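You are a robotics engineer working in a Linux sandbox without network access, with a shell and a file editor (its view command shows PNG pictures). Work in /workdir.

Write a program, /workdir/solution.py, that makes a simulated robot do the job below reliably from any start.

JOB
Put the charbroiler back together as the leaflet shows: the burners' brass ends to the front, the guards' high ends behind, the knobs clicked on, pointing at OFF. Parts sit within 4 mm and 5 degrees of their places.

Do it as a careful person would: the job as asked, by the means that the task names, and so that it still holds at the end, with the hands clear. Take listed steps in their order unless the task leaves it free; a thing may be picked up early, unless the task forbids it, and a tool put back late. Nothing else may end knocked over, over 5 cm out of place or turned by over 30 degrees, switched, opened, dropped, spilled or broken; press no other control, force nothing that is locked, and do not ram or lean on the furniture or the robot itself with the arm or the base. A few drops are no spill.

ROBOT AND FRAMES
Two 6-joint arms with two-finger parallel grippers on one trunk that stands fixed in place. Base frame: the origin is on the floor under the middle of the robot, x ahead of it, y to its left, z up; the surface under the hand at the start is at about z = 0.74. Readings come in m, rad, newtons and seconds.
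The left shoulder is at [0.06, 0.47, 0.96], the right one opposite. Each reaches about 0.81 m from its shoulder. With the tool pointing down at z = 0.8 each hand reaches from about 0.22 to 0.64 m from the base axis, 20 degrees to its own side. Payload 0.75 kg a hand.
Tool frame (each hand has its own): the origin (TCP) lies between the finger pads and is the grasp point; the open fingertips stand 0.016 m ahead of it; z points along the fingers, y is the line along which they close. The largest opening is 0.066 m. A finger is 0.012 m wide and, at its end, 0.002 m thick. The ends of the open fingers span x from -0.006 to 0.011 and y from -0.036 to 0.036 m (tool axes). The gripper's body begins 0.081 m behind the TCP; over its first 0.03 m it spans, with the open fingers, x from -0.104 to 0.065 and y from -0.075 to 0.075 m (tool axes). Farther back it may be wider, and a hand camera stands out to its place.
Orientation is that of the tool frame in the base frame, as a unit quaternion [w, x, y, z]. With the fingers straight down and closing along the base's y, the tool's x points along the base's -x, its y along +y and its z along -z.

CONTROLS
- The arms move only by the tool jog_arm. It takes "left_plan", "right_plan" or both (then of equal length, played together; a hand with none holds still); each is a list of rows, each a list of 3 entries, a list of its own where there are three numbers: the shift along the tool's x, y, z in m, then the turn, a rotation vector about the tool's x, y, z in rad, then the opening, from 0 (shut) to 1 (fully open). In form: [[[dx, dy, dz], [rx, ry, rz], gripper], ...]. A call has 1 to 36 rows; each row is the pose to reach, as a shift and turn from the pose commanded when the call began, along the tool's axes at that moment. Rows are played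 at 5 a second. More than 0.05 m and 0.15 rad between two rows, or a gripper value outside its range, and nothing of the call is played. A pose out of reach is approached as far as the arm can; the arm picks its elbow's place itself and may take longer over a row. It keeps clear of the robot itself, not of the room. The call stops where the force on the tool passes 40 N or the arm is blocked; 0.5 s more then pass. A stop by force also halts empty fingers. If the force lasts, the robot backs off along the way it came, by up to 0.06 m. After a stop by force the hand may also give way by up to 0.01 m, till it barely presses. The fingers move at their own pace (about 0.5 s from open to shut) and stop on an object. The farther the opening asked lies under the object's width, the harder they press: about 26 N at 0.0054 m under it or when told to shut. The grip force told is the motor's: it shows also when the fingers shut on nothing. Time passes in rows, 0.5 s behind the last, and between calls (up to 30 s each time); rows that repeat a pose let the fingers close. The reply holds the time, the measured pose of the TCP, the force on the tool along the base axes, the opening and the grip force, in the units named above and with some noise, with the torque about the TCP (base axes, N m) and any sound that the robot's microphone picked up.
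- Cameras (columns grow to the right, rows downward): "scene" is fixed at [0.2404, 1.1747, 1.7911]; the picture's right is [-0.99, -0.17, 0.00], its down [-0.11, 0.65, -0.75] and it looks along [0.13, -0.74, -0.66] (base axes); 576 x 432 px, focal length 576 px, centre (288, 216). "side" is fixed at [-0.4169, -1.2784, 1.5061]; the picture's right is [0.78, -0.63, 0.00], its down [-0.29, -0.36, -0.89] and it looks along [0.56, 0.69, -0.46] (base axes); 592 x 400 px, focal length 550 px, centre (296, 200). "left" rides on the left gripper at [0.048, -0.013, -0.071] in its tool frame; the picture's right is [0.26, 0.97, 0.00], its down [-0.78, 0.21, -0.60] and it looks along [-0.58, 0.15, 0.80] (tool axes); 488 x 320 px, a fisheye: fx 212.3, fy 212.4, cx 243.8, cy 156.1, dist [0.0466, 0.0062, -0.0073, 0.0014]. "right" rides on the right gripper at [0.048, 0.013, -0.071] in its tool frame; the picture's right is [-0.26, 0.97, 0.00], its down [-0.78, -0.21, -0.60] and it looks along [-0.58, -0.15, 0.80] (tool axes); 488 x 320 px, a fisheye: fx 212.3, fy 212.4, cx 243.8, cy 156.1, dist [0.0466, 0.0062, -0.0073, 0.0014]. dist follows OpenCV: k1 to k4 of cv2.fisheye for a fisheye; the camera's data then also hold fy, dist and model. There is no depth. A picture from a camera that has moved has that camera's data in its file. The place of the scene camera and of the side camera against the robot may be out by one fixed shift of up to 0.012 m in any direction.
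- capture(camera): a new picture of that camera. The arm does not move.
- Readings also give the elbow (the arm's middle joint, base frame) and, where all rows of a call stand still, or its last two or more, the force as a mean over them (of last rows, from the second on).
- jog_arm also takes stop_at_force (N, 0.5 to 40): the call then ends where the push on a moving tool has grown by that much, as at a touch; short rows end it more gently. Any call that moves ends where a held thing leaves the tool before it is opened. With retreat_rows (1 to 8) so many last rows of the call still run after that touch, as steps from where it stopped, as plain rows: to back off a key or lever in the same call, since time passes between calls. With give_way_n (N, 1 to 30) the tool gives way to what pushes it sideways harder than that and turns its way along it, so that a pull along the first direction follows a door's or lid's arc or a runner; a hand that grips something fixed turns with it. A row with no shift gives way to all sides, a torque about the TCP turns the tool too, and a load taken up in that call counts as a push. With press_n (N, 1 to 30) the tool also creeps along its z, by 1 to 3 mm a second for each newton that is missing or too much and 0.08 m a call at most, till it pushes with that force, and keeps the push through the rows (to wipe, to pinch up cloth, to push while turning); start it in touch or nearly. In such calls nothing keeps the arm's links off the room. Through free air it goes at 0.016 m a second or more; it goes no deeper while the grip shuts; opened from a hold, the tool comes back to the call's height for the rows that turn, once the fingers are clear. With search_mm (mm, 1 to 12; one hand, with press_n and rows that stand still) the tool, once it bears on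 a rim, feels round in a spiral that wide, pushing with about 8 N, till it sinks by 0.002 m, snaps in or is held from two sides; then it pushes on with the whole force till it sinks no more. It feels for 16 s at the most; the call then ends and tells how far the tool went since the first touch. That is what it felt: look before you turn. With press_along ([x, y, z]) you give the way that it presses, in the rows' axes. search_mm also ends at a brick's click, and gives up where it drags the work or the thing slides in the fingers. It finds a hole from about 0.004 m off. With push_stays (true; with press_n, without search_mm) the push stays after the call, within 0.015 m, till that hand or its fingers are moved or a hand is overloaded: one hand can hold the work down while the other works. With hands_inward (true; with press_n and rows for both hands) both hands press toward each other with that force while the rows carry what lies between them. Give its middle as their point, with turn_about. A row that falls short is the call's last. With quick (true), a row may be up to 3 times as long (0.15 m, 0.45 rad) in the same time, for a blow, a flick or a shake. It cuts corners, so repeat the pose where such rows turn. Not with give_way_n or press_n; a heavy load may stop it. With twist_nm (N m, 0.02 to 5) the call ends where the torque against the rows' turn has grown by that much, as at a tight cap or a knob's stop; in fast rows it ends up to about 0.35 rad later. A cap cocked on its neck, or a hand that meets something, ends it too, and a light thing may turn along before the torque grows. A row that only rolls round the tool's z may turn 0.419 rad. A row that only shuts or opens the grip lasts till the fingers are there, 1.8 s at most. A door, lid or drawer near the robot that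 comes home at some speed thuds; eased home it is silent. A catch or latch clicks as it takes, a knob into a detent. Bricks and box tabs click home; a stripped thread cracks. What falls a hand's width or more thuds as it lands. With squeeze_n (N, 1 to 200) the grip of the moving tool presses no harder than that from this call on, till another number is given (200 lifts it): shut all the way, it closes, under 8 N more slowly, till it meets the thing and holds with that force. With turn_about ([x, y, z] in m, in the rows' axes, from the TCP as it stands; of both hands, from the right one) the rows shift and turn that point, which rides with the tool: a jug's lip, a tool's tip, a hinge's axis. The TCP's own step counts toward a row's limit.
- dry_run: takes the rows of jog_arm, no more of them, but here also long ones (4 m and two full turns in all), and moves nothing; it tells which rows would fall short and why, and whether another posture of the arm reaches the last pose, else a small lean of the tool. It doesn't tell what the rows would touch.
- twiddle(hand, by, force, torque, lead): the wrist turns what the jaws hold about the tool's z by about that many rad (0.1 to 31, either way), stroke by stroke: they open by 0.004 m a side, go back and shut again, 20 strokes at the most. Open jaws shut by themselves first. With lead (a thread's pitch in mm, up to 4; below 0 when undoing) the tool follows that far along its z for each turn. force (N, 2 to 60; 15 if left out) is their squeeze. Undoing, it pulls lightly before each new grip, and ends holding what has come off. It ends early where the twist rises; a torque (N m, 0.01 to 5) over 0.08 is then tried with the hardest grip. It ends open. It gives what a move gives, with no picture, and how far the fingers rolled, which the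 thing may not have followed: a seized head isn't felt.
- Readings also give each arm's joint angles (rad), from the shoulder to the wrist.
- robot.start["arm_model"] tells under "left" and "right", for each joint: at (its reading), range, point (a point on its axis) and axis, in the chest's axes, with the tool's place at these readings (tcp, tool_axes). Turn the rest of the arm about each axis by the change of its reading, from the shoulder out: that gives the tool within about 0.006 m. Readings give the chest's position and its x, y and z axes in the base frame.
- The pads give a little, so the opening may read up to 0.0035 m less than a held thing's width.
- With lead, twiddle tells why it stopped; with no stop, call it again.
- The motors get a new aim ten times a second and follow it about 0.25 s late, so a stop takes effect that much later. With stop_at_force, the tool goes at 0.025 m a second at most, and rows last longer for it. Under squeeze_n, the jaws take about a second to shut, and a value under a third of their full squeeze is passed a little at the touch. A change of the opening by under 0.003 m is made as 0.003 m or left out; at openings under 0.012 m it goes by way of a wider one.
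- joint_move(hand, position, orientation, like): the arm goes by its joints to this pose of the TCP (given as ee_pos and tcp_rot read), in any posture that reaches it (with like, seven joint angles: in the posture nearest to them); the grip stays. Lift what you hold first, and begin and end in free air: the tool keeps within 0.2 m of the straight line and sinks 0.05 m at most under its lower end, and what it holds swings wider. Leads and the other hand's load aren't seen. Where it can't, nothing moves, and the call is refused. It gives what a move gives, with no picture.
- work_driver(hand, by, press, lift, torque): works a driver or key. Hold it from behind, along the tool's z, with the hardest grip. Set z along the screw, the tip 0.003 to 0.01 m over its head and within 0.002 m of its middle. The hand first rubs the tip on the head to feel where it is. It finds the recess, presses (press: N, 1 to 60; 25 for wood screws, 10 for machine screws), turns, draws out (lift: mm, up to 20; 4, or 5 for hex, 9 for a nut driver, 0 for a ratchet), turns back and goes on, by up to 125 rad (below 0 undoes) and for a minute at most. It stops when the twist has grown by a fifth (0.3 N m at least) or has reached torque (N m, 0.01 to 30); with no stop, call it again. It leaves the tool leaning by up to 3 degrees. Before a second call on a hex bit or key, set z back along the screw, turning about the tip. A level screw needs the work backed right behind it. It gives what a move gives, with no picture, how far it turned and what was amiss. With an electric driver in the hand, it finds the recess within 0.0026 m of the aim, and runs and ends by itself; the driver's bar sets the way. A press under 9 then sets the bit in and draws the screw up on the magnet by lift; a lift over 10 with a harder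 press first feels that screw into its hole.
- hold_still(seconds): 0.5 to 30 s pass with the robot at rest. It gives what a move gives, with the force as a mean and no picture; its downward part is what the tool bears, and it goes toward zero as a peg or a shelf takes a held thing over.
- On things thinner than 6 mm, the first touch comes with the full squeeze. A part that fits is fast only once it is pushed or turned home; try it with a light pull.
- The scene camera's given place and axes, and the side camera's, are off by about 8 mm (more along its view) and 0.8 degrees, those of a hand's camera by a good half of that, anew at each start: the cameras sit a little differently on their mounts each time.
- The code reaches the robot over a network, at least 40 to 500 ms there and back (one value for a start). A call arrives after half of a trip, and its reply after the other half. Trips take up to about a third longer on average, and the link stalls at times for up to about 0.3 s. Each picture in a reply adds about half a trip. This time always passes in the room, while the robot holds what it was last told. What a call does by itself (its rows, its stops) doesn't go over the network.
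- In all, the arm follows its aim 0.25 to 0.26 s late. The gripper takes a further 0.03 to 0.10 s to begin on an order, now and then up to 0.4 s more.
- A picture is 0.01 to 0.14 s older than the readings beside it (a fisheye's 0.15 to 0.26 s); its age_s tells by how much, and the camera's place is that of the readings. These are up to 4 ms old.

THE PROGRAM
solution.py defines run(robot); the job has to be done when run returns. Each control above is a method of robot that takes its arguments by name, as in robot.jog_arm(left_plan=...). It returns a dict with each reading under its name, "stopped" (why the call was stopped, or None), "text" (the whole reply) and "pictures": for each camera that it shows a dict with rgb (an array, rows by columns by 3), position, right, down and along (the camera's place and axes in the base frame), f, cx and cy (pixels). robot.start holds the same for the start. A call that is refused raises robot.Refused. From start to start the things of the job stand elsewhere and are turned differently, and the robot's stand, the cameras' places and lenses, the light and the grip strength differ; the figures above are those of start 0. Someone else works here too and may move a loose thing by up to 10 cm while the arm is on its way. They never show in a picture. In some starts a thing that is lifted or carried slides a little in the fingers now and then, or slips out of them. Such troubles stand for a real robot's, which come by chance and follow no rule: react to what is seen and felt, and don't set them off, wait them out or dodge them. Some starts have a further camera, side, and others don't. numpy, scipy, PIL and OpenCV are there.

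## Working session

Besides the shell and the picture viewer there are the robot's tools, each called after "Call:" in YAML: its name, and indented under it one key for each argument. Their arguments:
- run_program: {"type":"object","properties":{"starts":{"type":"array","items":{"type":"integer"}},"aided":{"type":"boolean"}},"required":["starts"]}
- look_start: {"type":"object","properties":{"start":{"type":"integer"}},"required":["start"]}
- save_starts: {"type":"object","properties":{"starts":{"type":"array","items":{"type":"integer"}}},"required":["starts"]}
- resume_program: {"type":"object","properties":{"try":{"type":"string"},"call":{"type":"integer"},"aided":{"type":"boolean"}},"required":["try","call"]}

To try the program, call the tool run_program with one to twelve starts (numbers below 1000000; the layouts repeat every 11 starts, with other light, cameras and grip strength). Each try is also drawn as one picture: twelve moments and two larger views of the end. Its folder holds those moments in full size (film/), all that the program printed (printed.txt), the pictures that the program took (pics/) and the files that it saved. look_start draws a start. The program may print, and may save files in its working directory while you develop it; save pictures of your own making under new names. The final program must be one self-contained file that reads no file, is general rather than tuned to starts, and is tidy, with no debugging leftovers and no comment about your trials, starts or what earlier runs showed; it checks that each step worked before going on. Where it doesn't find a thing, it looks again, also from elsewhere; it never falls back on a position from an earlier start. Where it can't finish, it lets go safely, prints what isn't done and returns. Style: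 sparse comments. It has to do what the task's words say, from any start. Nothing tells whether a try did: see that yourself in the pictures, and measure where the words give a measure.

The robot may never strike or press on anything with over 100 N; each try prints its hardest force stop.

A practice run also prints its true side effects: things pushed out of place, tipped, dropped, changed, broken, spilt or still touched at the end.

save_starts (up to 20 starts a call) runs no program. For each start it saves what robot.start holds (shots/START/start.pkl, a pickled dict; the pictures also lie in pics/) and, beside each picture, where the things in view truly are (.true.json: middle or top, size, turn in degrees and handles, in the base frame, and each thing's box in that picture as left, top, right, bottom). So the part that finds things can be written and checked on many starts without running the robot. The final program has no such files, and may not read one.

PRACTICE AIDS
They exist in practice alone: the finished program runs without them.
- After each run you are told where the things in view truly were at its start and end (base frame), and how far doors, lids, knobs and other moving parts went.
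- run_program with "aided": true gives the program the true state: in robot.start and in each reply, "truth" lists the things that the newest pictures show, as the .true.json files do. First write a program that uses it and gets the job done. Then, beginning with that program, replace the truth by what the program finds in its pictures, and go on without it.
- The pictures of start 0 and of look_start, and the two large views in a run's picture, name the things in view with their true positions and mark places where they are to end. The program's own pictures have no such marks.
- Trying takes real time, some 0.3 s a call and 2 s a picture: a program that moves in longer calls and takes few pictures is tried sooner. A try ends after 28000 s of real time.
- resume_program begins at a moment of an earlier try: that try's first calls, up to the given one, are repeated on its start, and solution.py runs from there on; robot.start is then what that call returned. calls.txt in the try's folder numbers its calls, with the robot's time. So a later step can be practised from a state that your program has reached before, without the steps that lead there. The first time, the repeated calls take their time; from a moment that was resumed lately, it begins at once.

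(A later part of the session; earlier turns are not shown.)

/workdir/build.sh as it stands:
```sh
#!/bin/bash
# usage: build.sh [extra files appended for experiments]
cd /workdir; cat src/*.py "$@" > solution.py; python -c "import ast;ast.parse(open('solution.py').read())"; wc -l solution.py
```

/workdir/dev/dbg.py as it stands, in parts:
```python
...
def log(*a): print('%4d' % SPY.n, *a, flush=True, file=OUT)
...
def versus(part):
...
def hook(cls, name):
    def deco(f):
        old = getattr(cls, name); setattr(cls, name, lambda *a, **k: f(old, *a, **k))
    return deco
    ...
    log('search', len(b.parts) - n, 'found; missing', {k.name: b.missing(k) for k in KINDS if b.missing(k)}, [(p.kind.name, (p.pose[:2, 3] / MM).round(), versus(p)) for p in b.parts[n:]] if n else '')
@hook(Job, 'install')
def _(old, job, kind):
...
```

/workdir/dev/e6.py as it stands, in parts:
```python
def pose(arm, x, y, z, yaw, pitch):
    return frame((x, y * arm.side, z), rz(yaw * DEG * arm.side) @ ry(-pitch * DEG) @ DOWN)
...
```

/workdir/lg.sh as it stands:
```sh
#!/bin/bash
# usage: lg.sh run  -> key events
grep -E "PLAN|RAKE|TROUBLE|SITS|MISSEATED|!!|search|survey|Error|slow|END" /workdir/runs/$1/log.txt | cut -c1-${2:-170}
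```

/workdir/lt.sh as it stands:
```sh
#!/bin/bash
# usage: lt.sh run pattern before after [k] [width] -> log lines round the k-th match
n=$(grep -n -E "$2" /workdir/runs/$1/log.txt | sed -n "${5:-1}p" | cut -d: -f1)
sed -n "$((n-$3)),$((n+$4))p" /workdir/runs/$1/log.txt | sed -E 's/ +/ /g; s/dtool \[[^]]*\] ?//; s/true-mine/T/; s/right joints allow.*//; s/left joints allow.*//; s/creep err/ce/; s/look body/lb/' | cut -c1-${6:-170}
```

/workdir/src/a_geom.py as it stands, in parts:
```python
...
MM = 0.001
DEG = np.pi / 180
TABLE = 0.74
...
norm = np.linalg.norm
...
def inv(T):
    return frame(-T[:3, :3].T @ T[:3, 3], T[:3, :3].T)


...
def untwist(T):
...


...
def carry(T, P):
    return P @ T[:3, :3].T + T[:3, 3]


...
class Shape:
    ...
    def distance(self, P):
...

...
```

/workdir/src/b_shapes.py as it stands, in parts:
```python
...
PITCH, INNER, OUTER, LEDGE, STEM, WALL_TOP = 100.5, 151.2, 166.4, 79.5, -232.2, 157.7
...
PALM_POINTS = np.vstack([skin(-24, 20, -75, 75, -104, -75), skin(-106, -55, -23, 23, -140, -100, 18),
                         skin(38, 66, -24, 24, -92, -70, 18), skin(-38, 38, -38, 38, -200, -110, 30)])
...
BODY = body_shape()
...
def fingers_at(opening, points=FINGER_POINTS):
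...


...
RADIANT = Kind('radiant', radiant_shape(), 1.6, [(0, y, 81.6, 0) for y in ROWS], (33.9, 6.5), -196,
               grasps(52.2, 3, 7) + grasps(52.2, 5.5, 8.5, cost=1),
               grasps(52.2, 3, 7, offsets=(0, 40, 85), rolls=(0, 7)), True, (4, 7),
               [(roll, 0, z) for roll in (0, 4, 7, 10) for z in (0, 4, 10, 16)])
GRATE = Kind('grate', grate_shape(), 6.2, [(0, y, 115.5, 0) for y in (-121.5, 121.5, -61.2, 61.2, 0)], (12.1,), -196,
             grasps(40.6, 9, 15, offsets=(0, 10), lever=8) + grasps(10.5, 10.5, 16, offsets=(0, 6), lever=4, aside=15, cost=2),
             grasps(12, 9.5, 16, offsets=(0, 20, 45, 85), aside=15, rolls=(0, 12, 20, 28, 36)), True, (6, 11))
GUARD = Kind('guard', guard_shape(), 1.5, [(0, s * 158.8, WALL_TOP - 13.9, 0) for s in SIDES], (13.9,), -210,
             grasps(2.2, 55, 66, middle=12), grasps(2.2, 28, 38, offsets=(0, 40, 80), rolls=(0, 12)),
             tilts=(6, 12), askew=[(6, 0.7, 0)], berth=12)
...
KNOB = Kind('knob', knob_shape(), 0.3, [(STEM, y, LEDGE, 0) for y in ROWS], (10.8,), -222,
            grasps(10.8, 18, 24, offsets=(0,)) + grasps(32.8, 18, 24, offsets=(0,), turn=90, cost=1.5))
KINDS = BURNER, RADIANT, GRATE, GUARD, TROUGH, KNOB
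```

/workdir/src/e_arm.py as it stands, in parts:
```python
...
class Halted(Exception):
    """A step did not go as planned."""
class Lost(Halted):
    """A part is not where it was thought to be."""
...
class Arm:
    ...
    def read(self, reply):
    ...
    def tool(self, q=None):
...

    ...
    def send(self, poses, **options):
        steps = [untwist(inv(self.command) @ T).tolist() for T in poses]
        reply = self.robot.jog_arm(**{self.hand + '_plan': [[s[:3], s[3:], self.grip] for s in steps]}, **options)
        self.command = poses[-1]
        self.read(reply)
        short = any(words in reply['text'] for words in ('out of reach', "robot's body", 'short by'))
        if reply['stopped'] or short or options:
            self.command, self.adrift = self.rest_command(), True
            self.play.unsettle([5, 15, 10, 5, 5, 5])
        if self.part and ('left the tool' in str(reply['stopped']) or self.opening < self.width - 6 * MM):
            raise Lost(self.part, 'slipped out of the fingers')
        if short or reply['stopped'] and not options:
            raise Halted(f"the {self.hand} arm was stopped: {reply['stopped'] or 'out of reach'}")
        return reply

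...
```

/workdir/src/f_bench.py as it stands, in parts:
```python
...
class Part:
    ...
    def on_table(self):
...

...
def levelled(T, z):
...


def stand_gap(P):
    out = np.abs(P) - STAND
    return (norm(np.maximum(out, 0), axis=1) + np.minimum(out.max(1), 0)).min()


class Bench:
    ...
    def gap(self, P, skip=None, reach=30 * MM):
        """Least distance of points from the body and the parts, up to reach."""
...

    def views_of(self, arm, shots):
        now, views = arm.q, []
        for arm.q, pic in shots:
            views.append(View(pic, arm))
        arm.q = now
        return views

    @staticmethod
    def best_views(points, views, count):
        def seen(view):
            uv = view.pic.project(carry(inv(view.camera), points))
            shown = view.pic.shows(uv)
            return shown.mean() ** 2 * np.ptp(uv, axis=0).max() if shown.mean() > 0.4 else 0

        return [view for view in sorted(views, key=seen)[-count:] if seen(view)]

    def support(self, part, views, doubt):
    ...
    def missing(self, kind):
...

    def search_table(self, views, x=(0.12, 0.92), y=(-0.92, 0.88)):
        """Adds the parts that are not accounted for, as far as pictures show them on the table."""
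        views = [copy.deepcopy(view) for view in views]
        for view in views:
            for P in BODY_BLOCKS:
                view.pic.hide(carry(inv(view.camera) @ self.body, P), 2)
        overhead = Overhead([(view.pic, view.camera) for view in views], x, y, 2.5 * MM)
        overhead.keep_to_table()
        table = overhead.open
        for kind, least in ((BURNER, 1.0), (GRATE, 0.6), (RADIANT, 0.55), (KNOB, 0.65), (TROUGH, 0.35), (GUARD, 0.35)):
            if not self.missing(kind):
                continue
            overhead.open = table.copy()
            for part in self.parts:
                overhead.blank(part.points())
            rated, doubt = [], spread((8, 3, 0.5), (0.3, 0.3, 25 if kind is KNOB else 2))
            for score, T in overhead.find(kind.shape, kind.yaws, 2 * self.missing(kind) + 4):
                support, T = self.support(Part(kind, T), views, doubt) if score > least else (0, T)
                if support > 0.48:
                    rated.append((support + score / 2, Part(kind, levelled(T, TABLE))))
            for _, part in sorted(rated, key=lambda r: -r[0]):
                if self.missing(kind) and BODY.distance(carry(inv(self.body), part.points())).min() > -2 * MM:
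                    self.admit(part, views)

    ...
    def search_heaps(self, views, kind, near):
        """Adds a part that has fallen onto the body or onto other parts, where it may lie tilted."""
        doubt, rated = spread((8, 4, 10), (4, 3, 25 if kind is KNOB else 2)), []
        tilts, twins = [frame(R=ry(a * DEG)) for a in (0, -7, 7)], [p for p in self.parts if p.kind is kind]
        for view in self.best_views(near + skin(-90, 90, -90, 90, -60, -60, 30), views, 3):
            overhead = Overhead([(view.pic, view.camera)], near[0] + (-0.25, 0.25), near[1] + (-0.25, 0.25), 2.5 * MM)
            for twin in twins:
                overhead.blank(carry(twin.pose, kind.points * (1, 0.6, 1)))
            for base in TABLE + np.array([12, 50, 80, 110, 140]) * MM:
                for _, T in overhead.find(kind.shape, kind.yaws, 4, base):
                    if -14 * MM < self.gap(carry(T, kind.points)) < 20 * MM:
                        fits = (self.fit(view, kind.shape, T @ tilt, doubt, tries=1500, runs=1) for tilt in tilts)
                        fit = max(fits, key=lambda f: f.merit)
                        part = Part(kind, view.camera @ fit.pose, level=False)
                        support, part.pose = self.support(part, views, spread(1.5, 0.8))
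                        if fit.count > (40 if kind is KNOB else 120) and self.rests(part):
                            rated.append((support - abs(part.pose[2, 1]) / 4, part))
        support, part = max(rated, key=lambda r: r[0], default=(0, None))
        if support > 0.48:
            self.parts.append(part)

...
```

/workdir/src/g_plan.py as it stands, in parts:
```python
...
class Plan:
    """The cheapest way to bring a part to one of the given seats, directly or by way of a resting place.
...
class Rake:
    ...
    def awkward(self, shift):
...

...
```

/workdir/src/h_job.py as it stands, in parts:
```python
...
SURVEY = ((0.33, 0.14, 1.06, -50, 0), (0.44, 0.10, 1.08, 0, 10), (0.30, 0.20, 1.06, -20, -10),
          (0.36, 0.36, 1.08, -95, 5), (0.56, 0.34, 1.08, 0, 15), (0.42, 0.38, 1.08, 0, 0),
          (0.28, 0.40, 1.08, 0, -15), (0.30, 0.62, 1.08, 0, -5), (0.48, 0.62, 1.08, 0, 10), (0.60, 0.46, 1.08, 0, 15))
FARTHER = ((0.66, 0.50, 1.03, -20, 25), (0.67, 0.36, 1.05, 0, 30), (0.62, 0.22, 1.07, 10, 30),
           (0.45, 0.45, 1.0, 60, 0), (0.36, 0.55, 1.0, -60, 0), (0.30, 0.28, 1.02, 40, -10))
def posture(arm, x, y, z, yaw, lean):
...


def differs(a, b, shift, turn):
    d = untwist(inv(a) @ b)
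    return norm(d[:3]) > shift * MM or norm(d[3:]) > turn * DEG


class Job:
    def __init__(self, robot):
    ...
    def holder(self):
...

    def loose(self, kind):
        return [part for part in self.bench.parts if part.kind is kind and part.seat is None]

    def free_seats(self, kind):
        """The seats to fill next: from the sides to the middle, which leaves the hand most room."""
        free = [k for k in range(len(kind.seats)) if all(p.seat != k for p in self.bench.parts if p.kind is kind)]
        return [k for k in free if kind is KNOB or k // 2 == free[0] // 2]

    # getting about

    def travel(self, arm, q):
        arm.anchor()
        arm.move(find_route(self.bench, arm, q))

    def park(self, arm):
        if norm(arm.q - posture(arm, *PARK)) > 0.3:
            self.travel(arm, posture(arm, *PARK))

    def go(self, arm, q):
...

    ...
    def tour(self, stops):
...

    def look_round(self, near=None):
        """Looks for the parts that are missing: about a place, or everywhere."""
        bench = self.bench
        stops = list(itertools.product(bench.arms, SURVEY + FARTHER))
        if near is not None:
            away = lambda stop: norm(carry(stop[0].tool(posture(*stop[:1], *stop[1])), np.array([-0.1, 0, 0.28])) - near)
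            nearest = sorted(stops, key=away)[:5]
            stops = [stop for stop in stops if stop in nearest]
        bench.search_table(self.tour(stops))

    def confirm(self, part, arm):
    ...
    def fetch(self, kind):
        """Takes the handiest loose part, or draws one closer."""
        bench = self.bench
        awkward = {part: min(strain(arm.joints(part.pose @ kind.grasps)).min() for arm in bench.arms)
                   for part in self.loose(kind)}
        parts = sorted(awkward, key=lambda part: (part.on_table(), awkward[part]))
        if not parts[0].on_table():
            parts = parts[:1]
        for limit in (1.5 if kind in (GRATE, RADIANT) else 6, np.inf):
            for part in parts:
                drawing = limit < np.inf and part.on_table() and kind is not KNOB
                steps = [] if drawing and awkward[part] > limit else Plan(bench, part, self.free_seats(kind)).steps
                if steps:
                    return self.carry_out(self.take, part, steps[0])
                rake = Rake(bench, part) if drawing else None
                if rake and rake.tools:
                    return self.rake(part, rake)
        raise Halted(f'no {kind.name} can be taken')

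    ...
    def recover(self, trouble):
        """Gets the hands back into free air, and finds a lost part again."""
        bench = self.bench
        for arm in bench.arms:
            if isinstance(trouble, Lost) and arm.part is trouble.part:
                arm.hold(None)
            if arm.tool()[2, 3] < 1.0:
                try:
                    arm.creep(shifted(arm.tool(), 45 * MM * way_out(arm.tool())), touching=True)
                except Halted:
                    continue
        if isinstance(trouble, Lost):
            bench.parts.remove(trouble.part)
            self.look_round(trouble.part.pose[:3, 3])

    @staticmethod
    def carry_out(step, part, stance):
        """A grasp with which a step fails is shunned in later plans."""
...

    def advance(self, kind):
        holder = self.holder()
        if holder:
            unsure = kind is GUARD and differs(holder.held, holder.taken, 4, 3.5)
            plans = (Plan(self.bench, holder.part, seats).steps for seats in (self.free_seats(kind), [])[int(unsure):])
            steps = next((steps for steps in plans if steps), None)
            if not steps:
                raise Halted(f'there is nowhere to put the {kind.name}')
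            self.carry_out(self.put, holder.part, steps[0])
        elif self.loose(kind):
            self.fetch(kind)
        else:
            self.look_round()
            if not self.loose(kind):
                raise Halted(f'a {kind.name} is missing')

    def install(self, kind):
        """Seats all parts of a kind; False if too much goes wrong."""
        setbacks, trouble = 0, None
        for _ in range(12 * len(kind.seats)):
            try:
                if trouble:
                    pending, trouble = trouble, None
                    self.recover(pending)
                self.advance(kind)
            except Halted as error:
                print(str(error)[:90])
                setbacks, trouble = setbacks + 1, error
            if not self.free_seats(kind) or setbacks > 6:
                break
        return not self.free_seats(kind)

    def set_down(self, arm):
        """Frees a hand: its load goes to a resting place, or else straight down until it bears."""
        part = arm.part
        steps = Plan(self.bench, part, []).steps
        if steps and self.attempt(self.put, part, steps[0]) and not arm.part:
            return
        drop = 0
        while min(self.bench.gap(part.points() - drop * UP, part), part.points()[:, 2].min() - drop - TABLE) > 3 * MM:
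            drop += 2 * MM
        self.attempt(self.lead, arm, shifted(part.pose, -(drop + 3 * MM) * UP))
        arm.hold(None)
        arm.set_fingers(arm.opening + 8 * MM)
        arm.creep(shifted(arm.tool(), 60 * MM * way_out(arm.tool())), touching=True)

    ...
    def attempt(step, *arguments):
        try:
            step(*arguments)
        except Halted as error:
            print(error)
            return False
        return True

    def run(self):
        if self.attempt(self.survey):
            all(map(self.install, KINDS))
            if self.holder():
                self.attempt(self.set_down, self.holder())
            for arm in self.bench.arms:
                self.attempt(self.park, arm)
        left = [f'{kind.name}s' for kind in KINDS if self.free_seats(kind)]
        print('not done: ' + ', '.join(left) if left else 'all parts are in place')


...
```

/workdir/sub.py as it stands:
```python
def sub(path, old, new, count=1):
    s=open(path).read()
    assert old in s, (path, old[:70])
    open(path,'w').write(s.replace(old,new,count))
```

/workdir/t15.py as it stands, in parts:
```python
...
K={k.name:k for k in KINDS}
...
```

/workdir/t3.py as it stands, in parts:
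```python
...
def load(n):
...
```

```bash
cd /workdir && cat > /tmp/e.py <<'EOF'
from sub import sub
f='src/f_bench.py'
sub(f, """                    if -14 * MM < self.gap(carry(T, kind.points)) < 20 * MM:
""", """                    if norm((T[:3, 3] - near)[:2]) < 0.15 and -14 * MM < self.gap(carry(T, kind.points)) < 20 * MM:
""")
sub(f, """        if support > 0.48:
            self.parts.append(part)

    def rests""", """        if support > 0.48:
            on_ledge = levelled(part.pose, TABLE + LEDGE * MM)
            self.parts.append(part if differs(part.pose, on_ledge, 4, 3) else Part(kind, on_ledge))

    def rests""")
sub(f, """def stand_gap(P):""", """def differs(a, b, shift, turn):
    d = untwist(inv(a) @ b)
    return norm(d[:3]) > shift * MM or norm(d[3:]) > turn * DEG


def stand_gap(P):""")
f='src/h_job.py'
sub(f, """def differs(a, b, shift, turn):
    d = untwist(inv(a) @ b)
    return norm(d[:3]) > shift * MM or norm(d[3:]) > turn * DEG


""", "")
sub(f, '''    def look_round(self, near=None):
        """Looks for the parts that are missing: about a place, or everywhere."""
        bench = self.bench
        stops = list(itertools.product(bench.arms, SURVEY + FARTHER))
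        if near is not None:
            away = lambda stop: norm(carry(stop[0].tool(posture(*stop[:1], *stop[1])), np.array([-0.1, 0, 0.28])) - near)
            nearest = sorted(stops, key=away)[:5]
            stops = [stop for stop in stops if stop in nearest]
        bench.search_table(self.tour(stops))
''', '''    def look_round(self):
        self.bench.search_table(self.tour(itertools.product(self.bench.arms, SURVEY + FARTHER)))

    def look_for(self, part):
        """Finds a lost part again: on the table about its last place, then on top of other things, then anywhere."""
        bench, near = self.bench, part.pose[:3, 3]
        bench.parts.remove(part)
        stops = list(itertools.product(bench.arms, SURVEY + FARTHER))
        away = lambda stop: norm(carry(stop[0].tool(posture(stop[0], *stop[1])), np.array([-0.1, 0, 0.28])) - near)
        nearest = sorted(stops, key=away)[:5]
        views = self.tour(stop for stop in stops if stop in nearest)
        bench.search_table(views)
        if bench.missing(part.kind):
            bench.search_heaps(views, part.kind, near)
        if bench.missing(part.kind):
            self.look_round()
''')
sub(f, """            bench.parts.remove(trouble.part)
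            self.look_round(trouble.part.pose[:3, 3])
""", """            self.look_for(trouble.part)
""")
sub(f, """        for limit in (1.5 if kind in (GRATE, RADIANT) else 6, np.inf):
            for part in parts:
                drawing = limit < np.inf and part.on_table() and kind is not KNOB
                steps = [] if drawing and awkward[part] > limit else Plan(bench, part, self.free_seats(kind)).steps
                if steps:
                    return self.carry_out(self.take, part, steps[0])
""", """        for limit, slack in ((1.5 if kind in (GRATE, RADIANT) else 6, 0), (np.inf, 0), (np.inf, 3)):
            for part in parts:
                drawing = limit < np.inf and part.on_table() and kind is not KNOB
                stance = None if drawing and awkward[part] > limit else self.first_step(part, (self.free_seats(kind), slack))
                if stance:
                    return self.carry_out(self.take, part, stance)
""")
sub(f, """    # getting about
""", """    def first_step(self, part, *options):
        \"\"\"How the first workable plan begins. Each option gives the seats to aim for and the slack in mm.\"\"\"
        plans = (Plan(self.bench, part, seats, slack * MM) for seats, slack in options)
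        return next((plan.steps[0] for plan in plans if plan.steps), None)

    # getting about
""")
sub(f, """            unsure = kind is GUARD and differs(holder.held, holder.taken, 4, 3.5)
            plans = (Plan(self.bench, holder.part, seats).steps for seats in (self.free_seats(kind), [])[int(unsure):])
            steps = next((steps for steps in plans if steps), None)
            if not steps:
                raise Halted(f'there is nowhere to put the {kind.name}')
            self.carry_out(self.put, holder.part, steps[0])
""", """            part, unsure = holder.part, kind is GUARD and differs(holder.held, holder.taken, 4, 3.5)
            seats = [] if unsure else self.free_seats(kind)
            stance = self.first_step(part, (seats, 0), ([], 0), (seats, 3), ([], 5))
            if not stance:
                self.set_down(holder)
                raise Lost(part, 'had to be set down')
            self.carry_out(self.put, part, stance)
""")
sub(f, """        for _ in range(12 * len(kind.seats)):""", """        for _ in range(20 + 10 * len(kind.seats)):""")
sub(f, """                print(str(error)[:90])
""", """                print(error)
""")
sub(f, "setbacks > 6", "setbacks > 9")
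sub(f, '''        """Frees a hand: its load goes to a resting place, or else straight down until it bears."""
        part = arm.part
        steps = Plan(self.bench, part, []).steps
        if steps and self.attempt(self.put, part, steps[0]) and not arm.part:
            return
        drop = 0
''', '''        """Lowers the load straight down until it bears, and lets go."""
        part, drop = arm.part, 0
''')
sub(f, """            all(map(self.install, KINDS))
            if self.holder():
                self.attempt(self.set_down, self.holder())
            for arm in self.bench.arms:
                self.attempt(self.park, arm)
""", """            all(map(self.install, KINDS))
            for arm in self.bench.arms:
                self.attempt(self.free_hand, arm)
            for arm in self.bench.arms:
                self.attempt(self.park, arm)
""")
sub(f, """    @staticmethod
    def attempt(""", """    def free_hand(self, arm):
        stance = arm.part and self.first_step(arm.part, ([], 0), ([], 5))
        if stance:
            self.attempt(self.put, arm.part, stance)
        if arm.part:
            self.set_down(arm)

    @staticmethod
    def attempt(""")
sub('src/e_arm.py', """            raise Halted(f"the {self.hand} arm was stopped: {reply['stopped'] or 'out of reach'}")""",
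 """            raise Halted(f'the {self.hand} arm ' + ('met something' if reply['stopped'] else 'fell short'))""")
sub('dev/dbg.py', """@hook(Job, 'install')""", """@hook(Bench, 'search_heaps')
def _(old, b, *a, **k):
    n = len(b.parts); old(b, *a, **k)
    log('search heaps', [(p.kind.name, (p.pose[:3, 3] / MM).round(), p.level, versus(p)) for p in b.parts[n:]])
@hook(Job, 'install')""")
EOF
PYTHONPATH=. python3 /tmp/e.py && ./build.sh && (export OMP_NUM_THREADS=1; python3 t18.py 2 3 4 5 6 7 > o1.txt 2>&1 & python3 t18.py 8 9 10 11 12 > o2.txt 2>&1; wait; cat o1.txt o2.txt | cut -c1-200 | tail -30)
```

```text
2060 solution.py
2 bu10R bu6 bu11 bu6R bu3 ra3 ra5R ra2 <90> ra6R ra3 gr3 gr7R gr4 grinf <40T0> gr1 grinf <140T12> gr7R gr4 <30T36> <260T28> gr5 gu1 gu4R gu1 tr1 kn0 kn0 kn3R kn0 | route 86 25s max 1.4 plan 21s max 2.
3 bu5 bu6R bu3 bu5R bu1 ra2 ra4R ra1 <120> ra3 gr3 gr6R gr3 gr0 grinf <130T0> gr4R gr2 <90T36> <300T36> gr1 gu1 gu3R gu1 tr1 kn0 kn0 kn2 | route 80 23s max 1.3 plan 17s max 2.7
4 bu7R bu3 bu12R bu9 bu4R bu1 ra4R ra1 ra8 <110> ra4R ra1 gr2 gr9R gr6 gr3 grinf <150T0> gr8 <30T28> <330T36> gr1 gu3 gu4R gu1 tr1 kn0 kn0 kn0 | route 83 29s max 2.8 plan 20s max 2.8
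5 bu2 bu9R bu6 bu1 ra1 ra5R ra2 <70> ra1 gr3 gr5R gr2 gr1 grinf <110T0> gr4R gr0 <240T20> gr4R gr2 gu1 gu3R gu1 <90T24> tr1 kn0 kn1 kn3 | route 77 29s max 2.5 plan 18s max 1.9
6 bu5 bu6R bu3 bu2 ra2 ra4R ra1 ra3 grinf <40T20> gr2 gr6R gr3 gr0 grinf <150T0> gr5R gr2 grinf <90T0> grinf <170T0> gr5R gr2 gu2 gu3R gu1 tr1 kn0 kn0 kn3R kn0 | route 81 26s max 1.3 plan 22s max 5.8
7 bu6R bu2 bu6R bu3 bu4R bu1 ra4R ra1 ra7R ra3 <160> ra4R ra0 gr2 gr8 gr0 grinf <150T0> gr1 <30T36> <300T36> gr1 gu4R gu1 gu5 tr1 kn0 kn0 kn0 | route 84 21s max 1.0 plan 17s max 1.5
8 bu4 bu14R bu12 bu3 ra2 ra6R ra3 <120> ra2 gr4 gr6R gr3 gr3 <210T12> gr4R gr1 <140T36> grinf <200T12> gr7R gr4 gu1 gu4R gu1 tr1 kn0 kn0 kn3 | route 80 30s max 2.4 plan 19s max 1.9
9 bu2 bu10R bu7 bu1 ra1 ra5R ra2 <100> ra1 gr2 gr5R gr2 gr1 grinf <120T0> gr3R gr0 grinf <180T12> gr8R gr2 gu1 gu3R gu1 tr1 kn0 kn1 kn3R kn0 | route 81 34s max 2.9 plan 22s max 2.5
10 bu4 bu7R bu3 bu4 ra2 ra4R ra1 <100> ra3 gr8R gr2 gr6R gr3 gr0 grinf <100T0> gr4R gr1 <30T20> <200T36> gr2 gu2 gu3R gu1 tr1 kn0 kn0 kn3R kn0 | route 81 25s max 1.4 plan 20s max 2.7
11 bu4R bu1 bu5R bu1 bu4R bu0 ra4R ra1 ra5R ra2 ra5R ra0 gr2 gr4 gr0 grinf <150T0> gr1 <60T36> <240T36> gr0 gu3 gu4R gu0 tr1 kn0 kn0 kn0 | route 81 26s max 1.2 plan 18s max 1.5
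12 bu4R bu2 bu6R bu4 bu4R bu1 ra3 ra4R ra1 <110> ra3R ra1 gr2 gr7R gr4 grinf gr0 grinf <100T0> gr2 <220T20> gr1 gu3 gu3R gu0 tr1 kn0 kn0 kn1 | route 81 26s max 1.4 plan 22s max 2.0
```

```bash
cd /workdir && ./build.sh dev/dbg.py
```

```text
2215 solution.py
```

Call:
run_program:
  starts: [35,36,37,38]
  aided: true

```text
start 35: the program ran to its end; ended at 418 s after 176 calls; force stops 2, the hardest at 40 N; side effects: none; picture: runs/027_start35/film.png
truly, at the start (base frame, m): tube burner middle [0.272, 0.256, 0.752], turned 3.0 degrees; flame radiant middle [0.53, 0.305, 0.753], turned 0.0 degrees; tube burner middle [0.367, 0.326, 0.752], turned 20.0 degrees; flame radiant middle [0.615, 0.333, 0.753], turned 5.0 degrees; tube burner middle [0.46, 0.319, 0.752], turned 3.0 degrees; flame radiant middle [0.692, 0.31, 0.753], turned 0.0 degrees; cast iron grate middle [0.33, -0.361, 0.752], turned 2.0 degrees; cast iron grate middle [0.431, -0.349, 0.752], turned -5.0 degrees; cast iron grate middle [0.529, -0.345, 0.752], turned 1.0 degrees; cast iron grate middle [0.628, -0.352, 0.752], turned -5.0 degrees; cast iron grate middle [0.762, -0.427, 0.752], turned 26.0 degrees; splash guard middle [0.468, 0.497, 0.781], turned -85.0 degrees; splash guard middle [0.473, 0.629, 0.781], turned 111.0 degrees; grease trough middle [0.663, -0.637, 0.76], turned -1.0 degrees; gas knob middle [0.323, -0.551, 0.755], turned -104.0 degrees; gas knob middle [0.456, -0.526, 0.755], turned -109.0 degrees
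truly, at the end (base frame, m): tube burner middle [0.57, -0.121, 0.802], turned -90.0 degrees; flame radiant middle [0.53, 0.305, 0.753], turned 0.0 degrees; tube burner middle [0.335, 0.286, 0.752], turned 20.0 degrees; flame radiant middle [0.615, 0.333, 0.753], turned 5.0 degrees; tube burner middle [0.536, 0.05, 0.83], turned -97.0 degrees; flame radiant middle [0.692, 0.31, 0.753], turned 0.0 degrees; cast iron grate middle [0.33, -0.361, 0.752], turned 2.0 degrees; cast iron grate middle [0.431, -0.349, 0.752], turned -5.0 degrees; cast iron grate middle [0.529, -0.345, 0.752], turned 1.0 degrees; cast iron grate middle [0.628, -0.352, 0.752], turned -5.0 degrees; cast iron grate middle [0.762, -0.427, 0.752], turned 26.0 degrees; splash guard middle [0.468, 0.497, 0.781], turned -85.0 degrees; splash guard middle [0.473, 0.629, 0.781], turned 111.0 degrees; grease trough middle [0.663, -0.637, 0.76], turned -1.0 degrees; gas knob middle [0.323, -0.551, 0.755], turned -104.0 degrees; gas knob middle [0.456, -0.526, 0.755], turned -109.0 degrees
a burner is not where it was seen
a burner keeps catching at an end
the left arm met something
the left arm met something
the left arm cannot reach
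the left arm has no clear way
the left arm has no clear way
the left arm has no clear way
the left arm has no clear way
the left arm has no clear way
the left arm has no clear way
not done: burners, radiants, grates, guards, troughs, knobs
seated 100000 calls 176 sim 418 cpu 140

start 36: the program ran to its end; ended at 1641 s after 764 calls; force stops 0; side effects: none; picture: runs/027_start36/film.png
truly, at the start (base frame, m): tube burner middle [0.25, 0.279, 0.752], turned 4.0 degrees; flame radiant middle [0.479, 0.31, 0.753], turned -4.0 degrees; tube burner middle [0.338, 0.29, 0.752], turned 7.0 degrees; flame radiant middle [0.562, 0.313, 0.753], turned 3.0 degrees; tube burner middle [0.4, 0.328, 0.752], turned -5.0 degrees; flame radiant middle [0.7, 0.314, 0.753], turned -170.0 degrees; cast iron grate middle [0.246, -0.357, 0.752], turned 9.0 degrees; cast iron grate middle [0.382, -0.367, 0.752], turned 5.0 degrees; cast iron grate middle [0.475, -0.338, 0.752], turned 1.0 degrees; cast iron grate middle [0.586, -0.339, 0.752], turned -2.0 degrees; cast iron grate middle [0.75, -0.237, 0.752], turned -178.0 degrees; splash guard middle [0.456, 0.466, 0.781], turned -92.0 degrees; splash guard middle [0.403, 0.566, 0.781], turned -107.0 degrees; grease trough middle [0.67, -0.588, 0.76], turned -28.0 degrees; gas knob middle [0.287, -0.523, 0.755], turned 56.0 degrees; gas knob middle [0.362, -0.54, 0.755], turned -63.0 degrees
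truly, at the end (base frame, m): flame radiant middle [0.521, 0.079, 0.835], turned -90.0 degrees; tube burner middle [0.521, -0.119, 0.802], turned -90.0 degrees; flame radiant middle [0.52, -0.119, 0.835], turned -90.0 degrees; tube burner middle [0.521, 0.079, 0.802], turned -90.0 degrees; flame radiant middle [0.521, -0.019, 0.835], turned -90.0 degrees; cast iron grate middle [0.522, -0.141, 0.868], turned 90.0 degrees; cast iron grate middle [0.521, 0.099, 0.868], turned -90.0 degrees; cast iron grate middle [0.521, -0.079, 0.868], turned -90.0 degrees; cast iron grate middle [0.521, 0.038, 0.868], turned -89.0 degrees; cast iron grate middle [0.521, -0.016, 0.874], turned -90.0 degrees; splash guard middle [0.456, 0.466, 0.781], turned -92.0 degrees; splash guard middle [0.403, 0.566, 0.781], turned -107.0 degrees; grease trough middle [0.67, -0.588, 0.76], turned -28.0 degrees; gas knob middle [0.287, -0.523, 0.755], turned 56.0 degrees; gas knob middle [0.362, -0.54, 0.755], turned -63.0 degrees; gas knob middle [0.512, -0.56, 0.755], turned -94.0 degrees
a grate keeps catching at an end
a grate keeps catching at an end
the right arm has no clear way
the right arm has no clear way
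the right arm has no clear way
the right arm has no clear way
the right arm has no clear way
the right arm has no clear way
the right arm has no clear way
the right arm has no clear way
the right arm has no clear way
not done: grates, guards, troughs, knobs
seated 334000 calls 764 sim 1641 cpu 233

start 37: the program ran to its end; ended at 1086 s after 500 calls; force stops 0; side effects: none; picture: runs/027_start37/film.png
truly, at the start (base frame, m): tube burner middle [0.266, 0.234, 0.752], turned -9.0 degrees; flame radiant middle [0.516, 0.248, 0.753], turned -2.0 degrees; tube burner middle [0.35, 0.264, 0.752], turned -10.0 degrees; flame radiant middle [0.609, 0.263, 0.753], turned -2.0 degrees; tube burner middle [0.435, 0.287, 0.752], turned 6.0 degrees; flame radiant middle [0.684, 0.277, 0.753], turned 3.0 degrees; cast iron grate middle [0.319, -0.398, 0.752], turned -14.0 degrees; cast iron grate middle [0.436, -0.408, 0.752], turned -5.0 degrees; cast iron grate middle [0.525, -0.411, 0.752], turned 0.0 degrees; cast iron grate middle [0.607, -0.384, 0.752], turned -3.0 degrees; cast iron grate middle [0.771, -0.473, 0.752], turned 153.0 degrees; splash guard middle [0.516, 0.425, 0.781], turned -93.0 degrees; splash guard middle [0.523, 0.554, 0.781], turned -98.0 degrees; grease trough middle [0.442, -0.672, 0.76], turned -166.0 degrees; gas knob middle [0.325, -0.561, 0.755], turned -91.0 degrees; gas knob middle [0.412, -0.587, 0.755], turned 176.0 degrees
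truly, at the end (base frame, m): tube burner middle [0.57, 0.03, 0.802], turned -90.0 degrees; flame radiant middle [0.569, -0.169, 0.835], turned -90.0 degrees; tube burner middle [0.57, -0.17, 0.802], turned -90.0 degrees; flame radiant middle [0.569, 0.03, 0.835], turned 90.0 degrees; tube burner middle [0.57, -0.07, 0.802], turned -90.0 degrees; flame radiant middle [0.57, -0.071, 0.835], turned -90.0 degrees; cast iron grate middle [0.569, -0.19, 0.868], turned 90.0 degrees; cast iron grate middle [0.436, -0.408, 0.752], turned -5.0 degrees; cast iron grate middle [0.525, -0.411, 0.752], turned 0.0 degrees; cast iron grate middle [0.607, -0.384, 0.752], turned -3.0 degrees; cast iron grate middle [0.771, -0.473, 0.752], turned 153.0 degrees; splash guard middle [0.516, 0.425, 0.781], turned -93.0 degrees; splash guard middle [0.523, 0.554, 0.781], turned -98.0 degrees; grease trough middle [0.442, -0.672, 0.76], turned -166.0 degrees; gas knob middle [0.325, -0.561, 0.755], turned -91.0 degrees; gas knob middle [0.412, -0.587, 0.755], turned 176.0 degrees
the right arm cannot reach
a radiant did not follow the fingers
the right arm cannot reach
the right arm has no clear way
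the right arm has no clear way
the right arm has no clear way
the right arm has no clear way
the right arm has no clear way
the right arm has no clear way
the right arm has no clear way
the right arm has no clear way
the right arm has no clear way
the right arm has no clear way
the right arm cannot reach
not done: grates, guards, troughs, knobs
seated 330000 calls 500 sim 1086 cpu 187

start 38: the program ran to its end; ended at 2951 s after 1430 calls; force stops 0; side effects: none; picture: runs/027_start38/film.png
truly, at the start (base frame, m): tube burner middle [0.264, 0.413, 0.752], turned 11.0 degrees; flame radiant middle [0.47, 0.36, 0.753], turned 0.0 degrees; tube burner middle [0.337, 0.391, 0.752], turned -1.0 degrees; flame radiant middle [0.563, 0.355, 0.753], turned -1.0 degrees; tube burner middle [0.39, 0.332, 0.752], turned 7.0 degrees; flame radiant middle [0.658, 0.344, 0.753], turned -2.0 degrees; cast iron grate middle [0.257, -0.324, 0.752], turned -14.0 degrees; cast iron grate middle [0.378, -0.315, 0.752], turned 4.0 degrees; cast iron grate middle [0.474, -0.302, 0.752], turned -1.0 degrees; cast iron grate middle [0.555, -0.303, 0.752], turned 3.0 degrees; cast iron grate middle [0.697, -0.304, 0.752], turned 21.0 degrees; splash guard middle [0.457, 0.551, 0.781], turned -103.0 degrees; splash guard middle [0.439, 0.67, 0.781], turned -100.0 degrees; grease trough middle [0.698, -0.546, 0.76], turned 89.0 degrees; gas knob middle [0.334, -0.548, 0.755], turned -69.0 degrees; gas knob middle [0.397, -0.505, 0.755], turned -80.0 degrees
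truly, at the end (base frame, m): tube burner middle [0.519, -0.07, 0.802], turned -90.0 degrees; flame radiant middle [0.521, 0.129, 0.835], turned -90.0 degrees; tube burner middle [0.52, 0.03, 0.802], turned -90.0 degrees; flame radiant middle [0.521, -0.07, 0.835], turned -90.0 degrees; tube burner middle [0.52, 0.129, 0.802], turned -90.0 degrees; flame radiant middle [0.52, 0.03, 0.835], turned 90.0 degrees; cast iron grate middle [0.521, -0.091, 0.868], turned 90.0 degrees; cast iron grate middle [0.52, 0.149, 0.868], turned -90.0 degrees; cast iron grate middle [0.521, -0.032, 0.868], turned -90.0 degrees; cast iron grate middle [0.521, 0.089, 0.868], turned -90.0 degrees; cast iron grate middle [0.521, 0.029, 0.868], turned 90.0 degrees; splash guard middle [0.47, 0.612, 0.748], turned 77.0 degrees; splash guard middle [0.521, 0.189, 0.927], turned -90.0 degrees; grease trough middle [0.698, -0.546, 0.76], turned 89.0 degrees; gas knob middle [0.334, -0.548, 0.755], turned -69.0 degrees; gas knob middle [0.397, -0.505, 0.755], turned -80.0 degrees
a guard slipped out of the fingers
a guard is missing
a guard is missing
a guard is missing
a guard is missing
a guard is missing
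a guard is missing
a guard is missing
a guard is missing
a guard is missing
not done: guards, troughs, knobs
seated 335100 calls 1430 sim 2951 cpu 515
```

```bash
cd /workdir; ./lg.sh 027_start35 200 | head -24; ./lt.sh 027_start35 "catching at an end" 42 16 1 150
```

```text
  48 search 17 found; missing {} 
  48 survey {} body [578.1 -14. ] -0.05 cpu 78
  48 PLAN burner [376. 332. 740.] cost 10.0 2.4s seat 0 l p0 r7 o0 w24 t0 z0 op5.0 h50 | l p0 r7 o0 w24 t0 z0 op5.0 h50 | r p-30 r-20 o0 w24 t0 z0 op3.5 h50 | r p-30 r-20 o0 w24 t0 z0 op2.5 h46
  51 TROUBLE a burner is not where it was seen
  63 search 1 found; missing {} [('burner', array([345., 292.]), 'true-mine [0.1 0.7 0. ] yaw -0.1')]
  63 PLAN burner [281. 263. 740.] cost 10.1 2.2s seat 0 l p0 r-7 o0 w24 t0 z0 op5.0 h50 | l p0 r-7 o0 w24 t0 z0 op5.0 h50 | r p-30 r-20 o0 w24 t0 z0 op3.5 h50 | r p-30 r-20 o0 w24 t0 z0 op2.5 h46
  75 PLAN burner [281. 263. 790.] cost 10.0 1.6s seat 0 l p1 r-8 o-1 w24 t0 z0 op5.0 h50 | r p-30 r-20 o0 w24 t0 z0 op3.5 h50 | r p-30 r-20 o0 w24 t0 z0 op2.5 h46
  84 PLAN burner [370.  56. 820.] cost 6.4 1.1s seat 0 r p-30 r-20 o0 w24 t0 z0 op3.5 h50 | r p-30 r-20 o0 w24 t0 z0 op2.5 h46
  99 PLAN burner [371.  53. 866.] cost 5.7 0.2s seat 0 r p-30 r-18 o1 w24 t0 z17 op7.0 h29
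 125 SITS burner [ 0.1 -1.2  0.   0.   0.   0.4] true-mine [0.6 0.4 0.7] yaw -0.3
 125 PLAN burner [469. 325. 740.] cost 11.1 1.4s seat 1 l p-31 r14 o-11 w24 t0 z0 op3.5 h50 | l p-31 r14 o-11 w24 t0 z22 op5.0 h24
 141 PLAN burner [470. 326. 790.] cost 10.7 0.8s seat 1 l p-31 r16 o-11 w24 t0 z22 op3.5 h24
 162 TROUBLE a burner keeps catching at an end
 163 PLAN burner [581.  67. 863.] cost 19.0 1.8s seat 1 l p-41 r15 o-10 w24 t0 z0 op5.0 h50 | l p16 r-7 o-35 w24 t0 z0 op5.0 h50 | l p16 r-7 o-35 w24 t0 z22 op5.0 h24
 164 !! jog_arm stopped in row 5 (left hand): the force on the tool passed its limit at 40 N (the readings are from after the stop); the commanded pose is now the measured one left joints allow a turn
 164 TROUBLE the left arm met something
 165 PLAN burner [565.  54. 877.] cost 19.0 1.8s seat 1 l p-41 r15 o-10 w24 t0 z0 op5.0 h50 | l p16 r-7 o-35 w24 t0 z0 op5.0 h50 | l p16 r-7 o-35 w24 t0 z22 op5.0 h24
 167 !! jog_arm stopped in row 4 (left hand): the force on the tool passed its limit at 40 N (the readings are from after the stop); the commanded pose is now the measured one left joints allow a turn
 167 TROUBLE the left arm met something
 168 PLAN burner [547.  48. 870.] cost inf 1.2s seat None 
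 168 PLAN burner [547.  48. 870.] cost inf 0.1s seat None 
 168 PLAN burner [547.  48. 870.] cost inf 1.3s seat None 
 168 PLAN burner [547.  48. 870.] cost inf 0.1s seat None 
 170 TROUBLE the left arm cannot reach
 114 lb n125 s0.68 | load s0.57/3 d[ 0. 0. 0. -0. 0. -0.] | x0.0 y0.0,1.2 z-0.6,1.3 T [ 0.8 -1.3 0.3] yaw -0.3
 117 ce [0.4 0.5 1.6] [ 0.2 -0.6 0.1]
 118 lb n128 s0.69 | load s0.56/3 d[-0. 0. -0.1 0.4 -0.1 -0.2] | x0.3 y-0.0,0.3 z0.5,3.0 T [ 1.5 0.1 -0.1] yaw -0.1
 119 ce [-0.2 -0.4 -1.6] [-0.5 -0.5 0.2]
 120 lb n133 s0.69 | load s0.58/3 d[-0. 0. 0.1 -0.2 0. 0.1] | x-0.2 y-0.8,-0.1 z-2.5,-1.1 T [ 1. -0.4 0.5] yaw -0.2
 122 ce [-1.9 -1.4 -5.7] [-0.5 0.6 0. ]
 123 ce [ 1.2 -0.6 5.4] [-0.5 0. -0.5]
 125 lb n457 s0.60 
 125 measure burner True n202 s0.60 d [ 0.1 -1.2 -0. -2.7 -0.5 0.4] T [ 0.7 -0.1 0.7] yaw -0.3
 125 SITS burner [ 0.1 -1.2 0. 0. 0. 0.4] T [0.6 0.4 0.7] yaw -0.3
 125 PLAN burner [469. 325. 740.] cost 11.1 1.4s seat 1 l p-31 r14 o-11 w24 t0 z0 op3.5 h50 | l p-31 r14 o-11 w24 t0 z22 op5.0 h24
 129 lb n0 s0.00 
 129 measure burner True n151 s0.83 d [ 0.2 -0.3 0. 0. 0. -0.1] T [-0.7 0.4 0. ] yaw 0.6
 130 ce [-0.8 -0. 0.1] [-0.6 0.2 0.3]
 131 lb n0 s0.00 
 131 measure burner True n216 s0.67 d [ 0.6 -0. 0. 0. 0. -0.1] T [-1.3 0.4 0. ] yaw 0.6
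 135 ce [-0.7 -0.3 -0.5] [-0.5 0.6 0. ]
 137 ce [-0.8 0.3 0.4] [ 0.1 0.1 -0.3]
 138 fingers 0.0 -> 22.4 F33 moved [-0. -0.5 -0.2 0.2 -0. 0. ]
 139 ce [-1.1 -2.3 -0.6] [-0.5 -0.7 0. ]
 140 ce [ 0.6 -0.4 0.9] [-0.3 -0.3 -0.1]
 141 lb n0 s0.00 | load s0.55/3 d[ 0.5 0.1 0.7 1.5 -0.1 -1. ] T [-0.8 -0.2 -0. ] yaw 0.7
 141 PLAN burner [470. 326. 790.] cost 10.7 0.8s seat 1 l p-31 r16 o-11 w24 t0 z22 op3.5 h24
 144 lb n204 s0.62 | load s0.40/12 d[ 0.7 0. -0.5 -1.1 0.9 0.3] | x-0.4 y-1.5,0.2 z31.7,30.9 T [1. 0. 0.4] yaw -0.5
 145 ce [ 0.1 1. -0.2] [1.6 0.4 0.2]
 146 lb n194 s0.54 | load s0.42/3 d[ 0.1 -0.1 -0.2 -0.3 -0.2 0.3] | x-4.3 y0.9,1.3 z19.7,18.7 T [ 0.9 -0.4 -0.5] yaw -0.1
 147 ce [ 0.6 0.6 -0.2] [ 1.4 -0. 0.1]
 148 ce [-5.2 -0.9 -5.7] [-0.3 -0.1 -0. ]
 149 ce [-3.6 -1.1 -1.9] [-0.4 -0.1 -0. ]
 150 lb n144 s0.63 | load s0.37/3 d[0.1 0.1 0.3 0.3 6.3 0.2] | x-0.8 y-2.9,1.0 z8.0,-12.9 T [1.2 0. 0.2] yaw -0.1
 151 ce [ 1.1 0.4 -3.2] [ 0. 0.4 -0. ]
 152 lb n210 s0.65 | load s0.38/3 d[-0.3 -0.1 0.3 0.6 -0.7 -0.2] | x-2.4 y2.7,1.1 z15.8,16.6 T [1.1 0.2 0.5] yaw -0.5
 153 ce [0.7 1.5 1. ] [ 0.2 -0.3 -0.3]
 154 ce [-4.1 -4.1 -2.4] [-0.2 0.4 0. ]
 155 ce [-2.7 -4.5 1.2] [ 0.1 0.2 -0.2]
 156 lb n173 s0.58 | load s0.37/3 d[-0.5 -0.1 0.1 -0.4 3.1 0.7] | x1.1 y-2.8,-1.5 z7.3,-4.2 T [-0.2 -0.4 0.2] yaw -0.4
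 157 ce [ 0. 0.6 -0.2] [-0.2 0. -0. ]
 158 lb n261 s0.65 | load s0.40/3 d[ 0.3 0.1 -0.4 0.5 0.4 -0.4] | x-4.5 y-1.4,-1.3 z20.2,18.4 T [ 1.1 -0.5 0.4] yaw -0.0
 159 ce [ 0.2 -0.7 4.6] [-0. -0.3 -0.4]
 160 ce [-3.8 -4.4 4.6] [-0.1 -0.7 -0.8]
 161 ce [-2.4 -5. 9.2] [-0.1 -0.8 -0.7]
 162 lb n194 s0.66 | load s0.41/3 d[-0.3 0.1 0.6 0. 1.3 -0.7] | x1.9 y-6.9,-6.4 z10.1,9.1 T [ 0.6 -0.3 0.1] yaw -0.1
 162 TROUBLE a burner keeps catching at an end
 163 ce [ 0.5 -1.3 -1.7] [ 0.4 -0.3 0. ]
 163 PLAN burner [581. 67. 863.] cost 19.0 1.8s seat 1 l p-41 r15 o-10 w24 t0 z0 op5.0 h50 | l p16 r-7 o-35 w24 t0 z0 op5.0 h50 | l p16 r-7 o-35 w24 t
 164 !! jog_arm stopped in row 5 (left hand): the force on the tool passed its limit at 40 N (the readings are from after the stop); the commanded pos
 164 TROUBLE the left arm met something
 165 ce [ 0.3 -2.7 6.2] [-1.5 -0.9 0.2]
 165 PLAN burner [565. 54. 877.] cost 19.0 1.8s seat 1 l p-41 r15 o-10 w24 t0 z0 op5.0 h50 | l p16 r-7 o-35 w24 t0 z0 op5.0 h50 | l p16 r-7 o-35 w24 t
 167 !! jog_arm stopped in row 4 (left hand): the force on the tool passed its limit at 40 N (the readings are from after the stop); the commanded pos
 167 TROUBLE the left arm met something
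 168 ce [ -2.7 2.6 -14.6] [0.6 0.4 0. ]
 168 PLAN burner [547. 48. 870.] cost inf 1.2s seat None 
 168 PLAN burner [547. 48. 870.] cost inf 0.1s seat None 
 168 PLAN burner [547. 48. 870.] cost inf 1.3s seat None 
 168 PLAN burner [547. 48. 870.] cost inf 0.1s seat None 
 169 ce [-6.3 7.4 -9.3] [1.4 1.2 0.8]
 170 TROUBLE the left arm cannot reach
 170 PLAN burner [540. 55. 836.] cost 18.5 2.5s seat 1 l p-40 r-7 o-11 w24 t0 z0 op7.0 h50 | l p-40 r-7 o-11 w24 t0 z0 op5.0 h50 | l p16 r-7 o-35 w24 
```

```bash
cd /workdir && cat > t36.py <<'EOF'
# hand clearance at looks: python3 t36.py RUN first last
exec(open('t15.py').read().split("if __name__")[0])
np.set_printoptions(precision=1,suppress=True,linewidth=200)
run,a,b=sys.argv[1],int(sys.argv[2]),int(sys.argv[3])
for d in pickle.load(open('runs/%s/dump.pkl'%run,'rb')):
    if a<=d['n']<=b:
        tool=d['camera']@inv(d['mount']); into=inv(d['body'])@tool; out=[]
        for name,P in (('fing',np.vstack(fingers_at(d['opening']))),('palm',PALM_POINTS)):
            Q=carry(into,P); D=BODY.distance(Q); k=D.argmin(); out.append('%s %.1f at %s'%(name,D[k]/MM,(Q[k]/MM).round()))
        if d['load'] is not None:
            kd=K[d['parts'][d['load']][0]]; Q=carry(into@d['held'],kd.shape.P); D=BODY.distance(Q); k=D.argmin(); out.append('load %.1f at %s'%(D[k]/MM,(Q[k]/MM).round()))
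        print(d['n'],'q',np.round(d['q'],2).tolist(),*out,sep=' | ')
EOF
python3 t36.py 027_start35 144 162; python3 t15.py 027_start35:146 027_start35:150 027_start35:156 027_start35:162
```

```text
144 | q | [-0.87, 1.04, 0.63, 0.65, 1.28, -0.94] | fing 25.1 at [-56. 126. 157.] | palm 22.4 at [-106.   67.  141.] | load 12.5 at [-101.  110.  104.]
146 | q | [-0.87, 1.04, 0.68, 0.67, 1.26, -0.96] | fing 24.0 at [-59. 127. 145.] | palm 13.0 at [-116.   66.  138.] | load 8.7 at [-104.  112.   91.]
150 | q | [-0.86, 1.05, 0.73, 0.66, 1.18, -1.0] | fing 23.6 at [-53. 128. 128.] | palm 3.0 at [-111.   66.  118.] | load 0.4 at [101.  91.  81.]
152 | q | [-0.88, 0.95, 0.9, 0.78, 1.08, -1.11] | fing 19.9 at [-60. 131. 142.] | palm 2.1 at [-112.   74.  117.] | load 5.4 at [-102.  114.   87.]
156 | q | [-0.88, 1.01, 0.82, 0.78, 1.11, -1.09] | fing 25.0 at [-56. 126. 128.] | palm -1.2 at [-114.   66.  112.] | load -0.2 at [102.  87.  81.]
158 | q | [-0.9, 0.93, 0.95, 0.85, 1.05, -1.18] | fing 23.0 at [-64. 128. 142.] | palm -0.3 at [-114.   71.  115.] | load 8.5 at [-105.  109.   91.]
162 | q | [-0.9, 0.98, 0.9, 0.87, 1.05, -1.18] | fing 28.2 at [-58. 123. 132.] | palm -3.4 at [-116.   64.  111.] | load -0.4 at [102.  84.  81.]
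```

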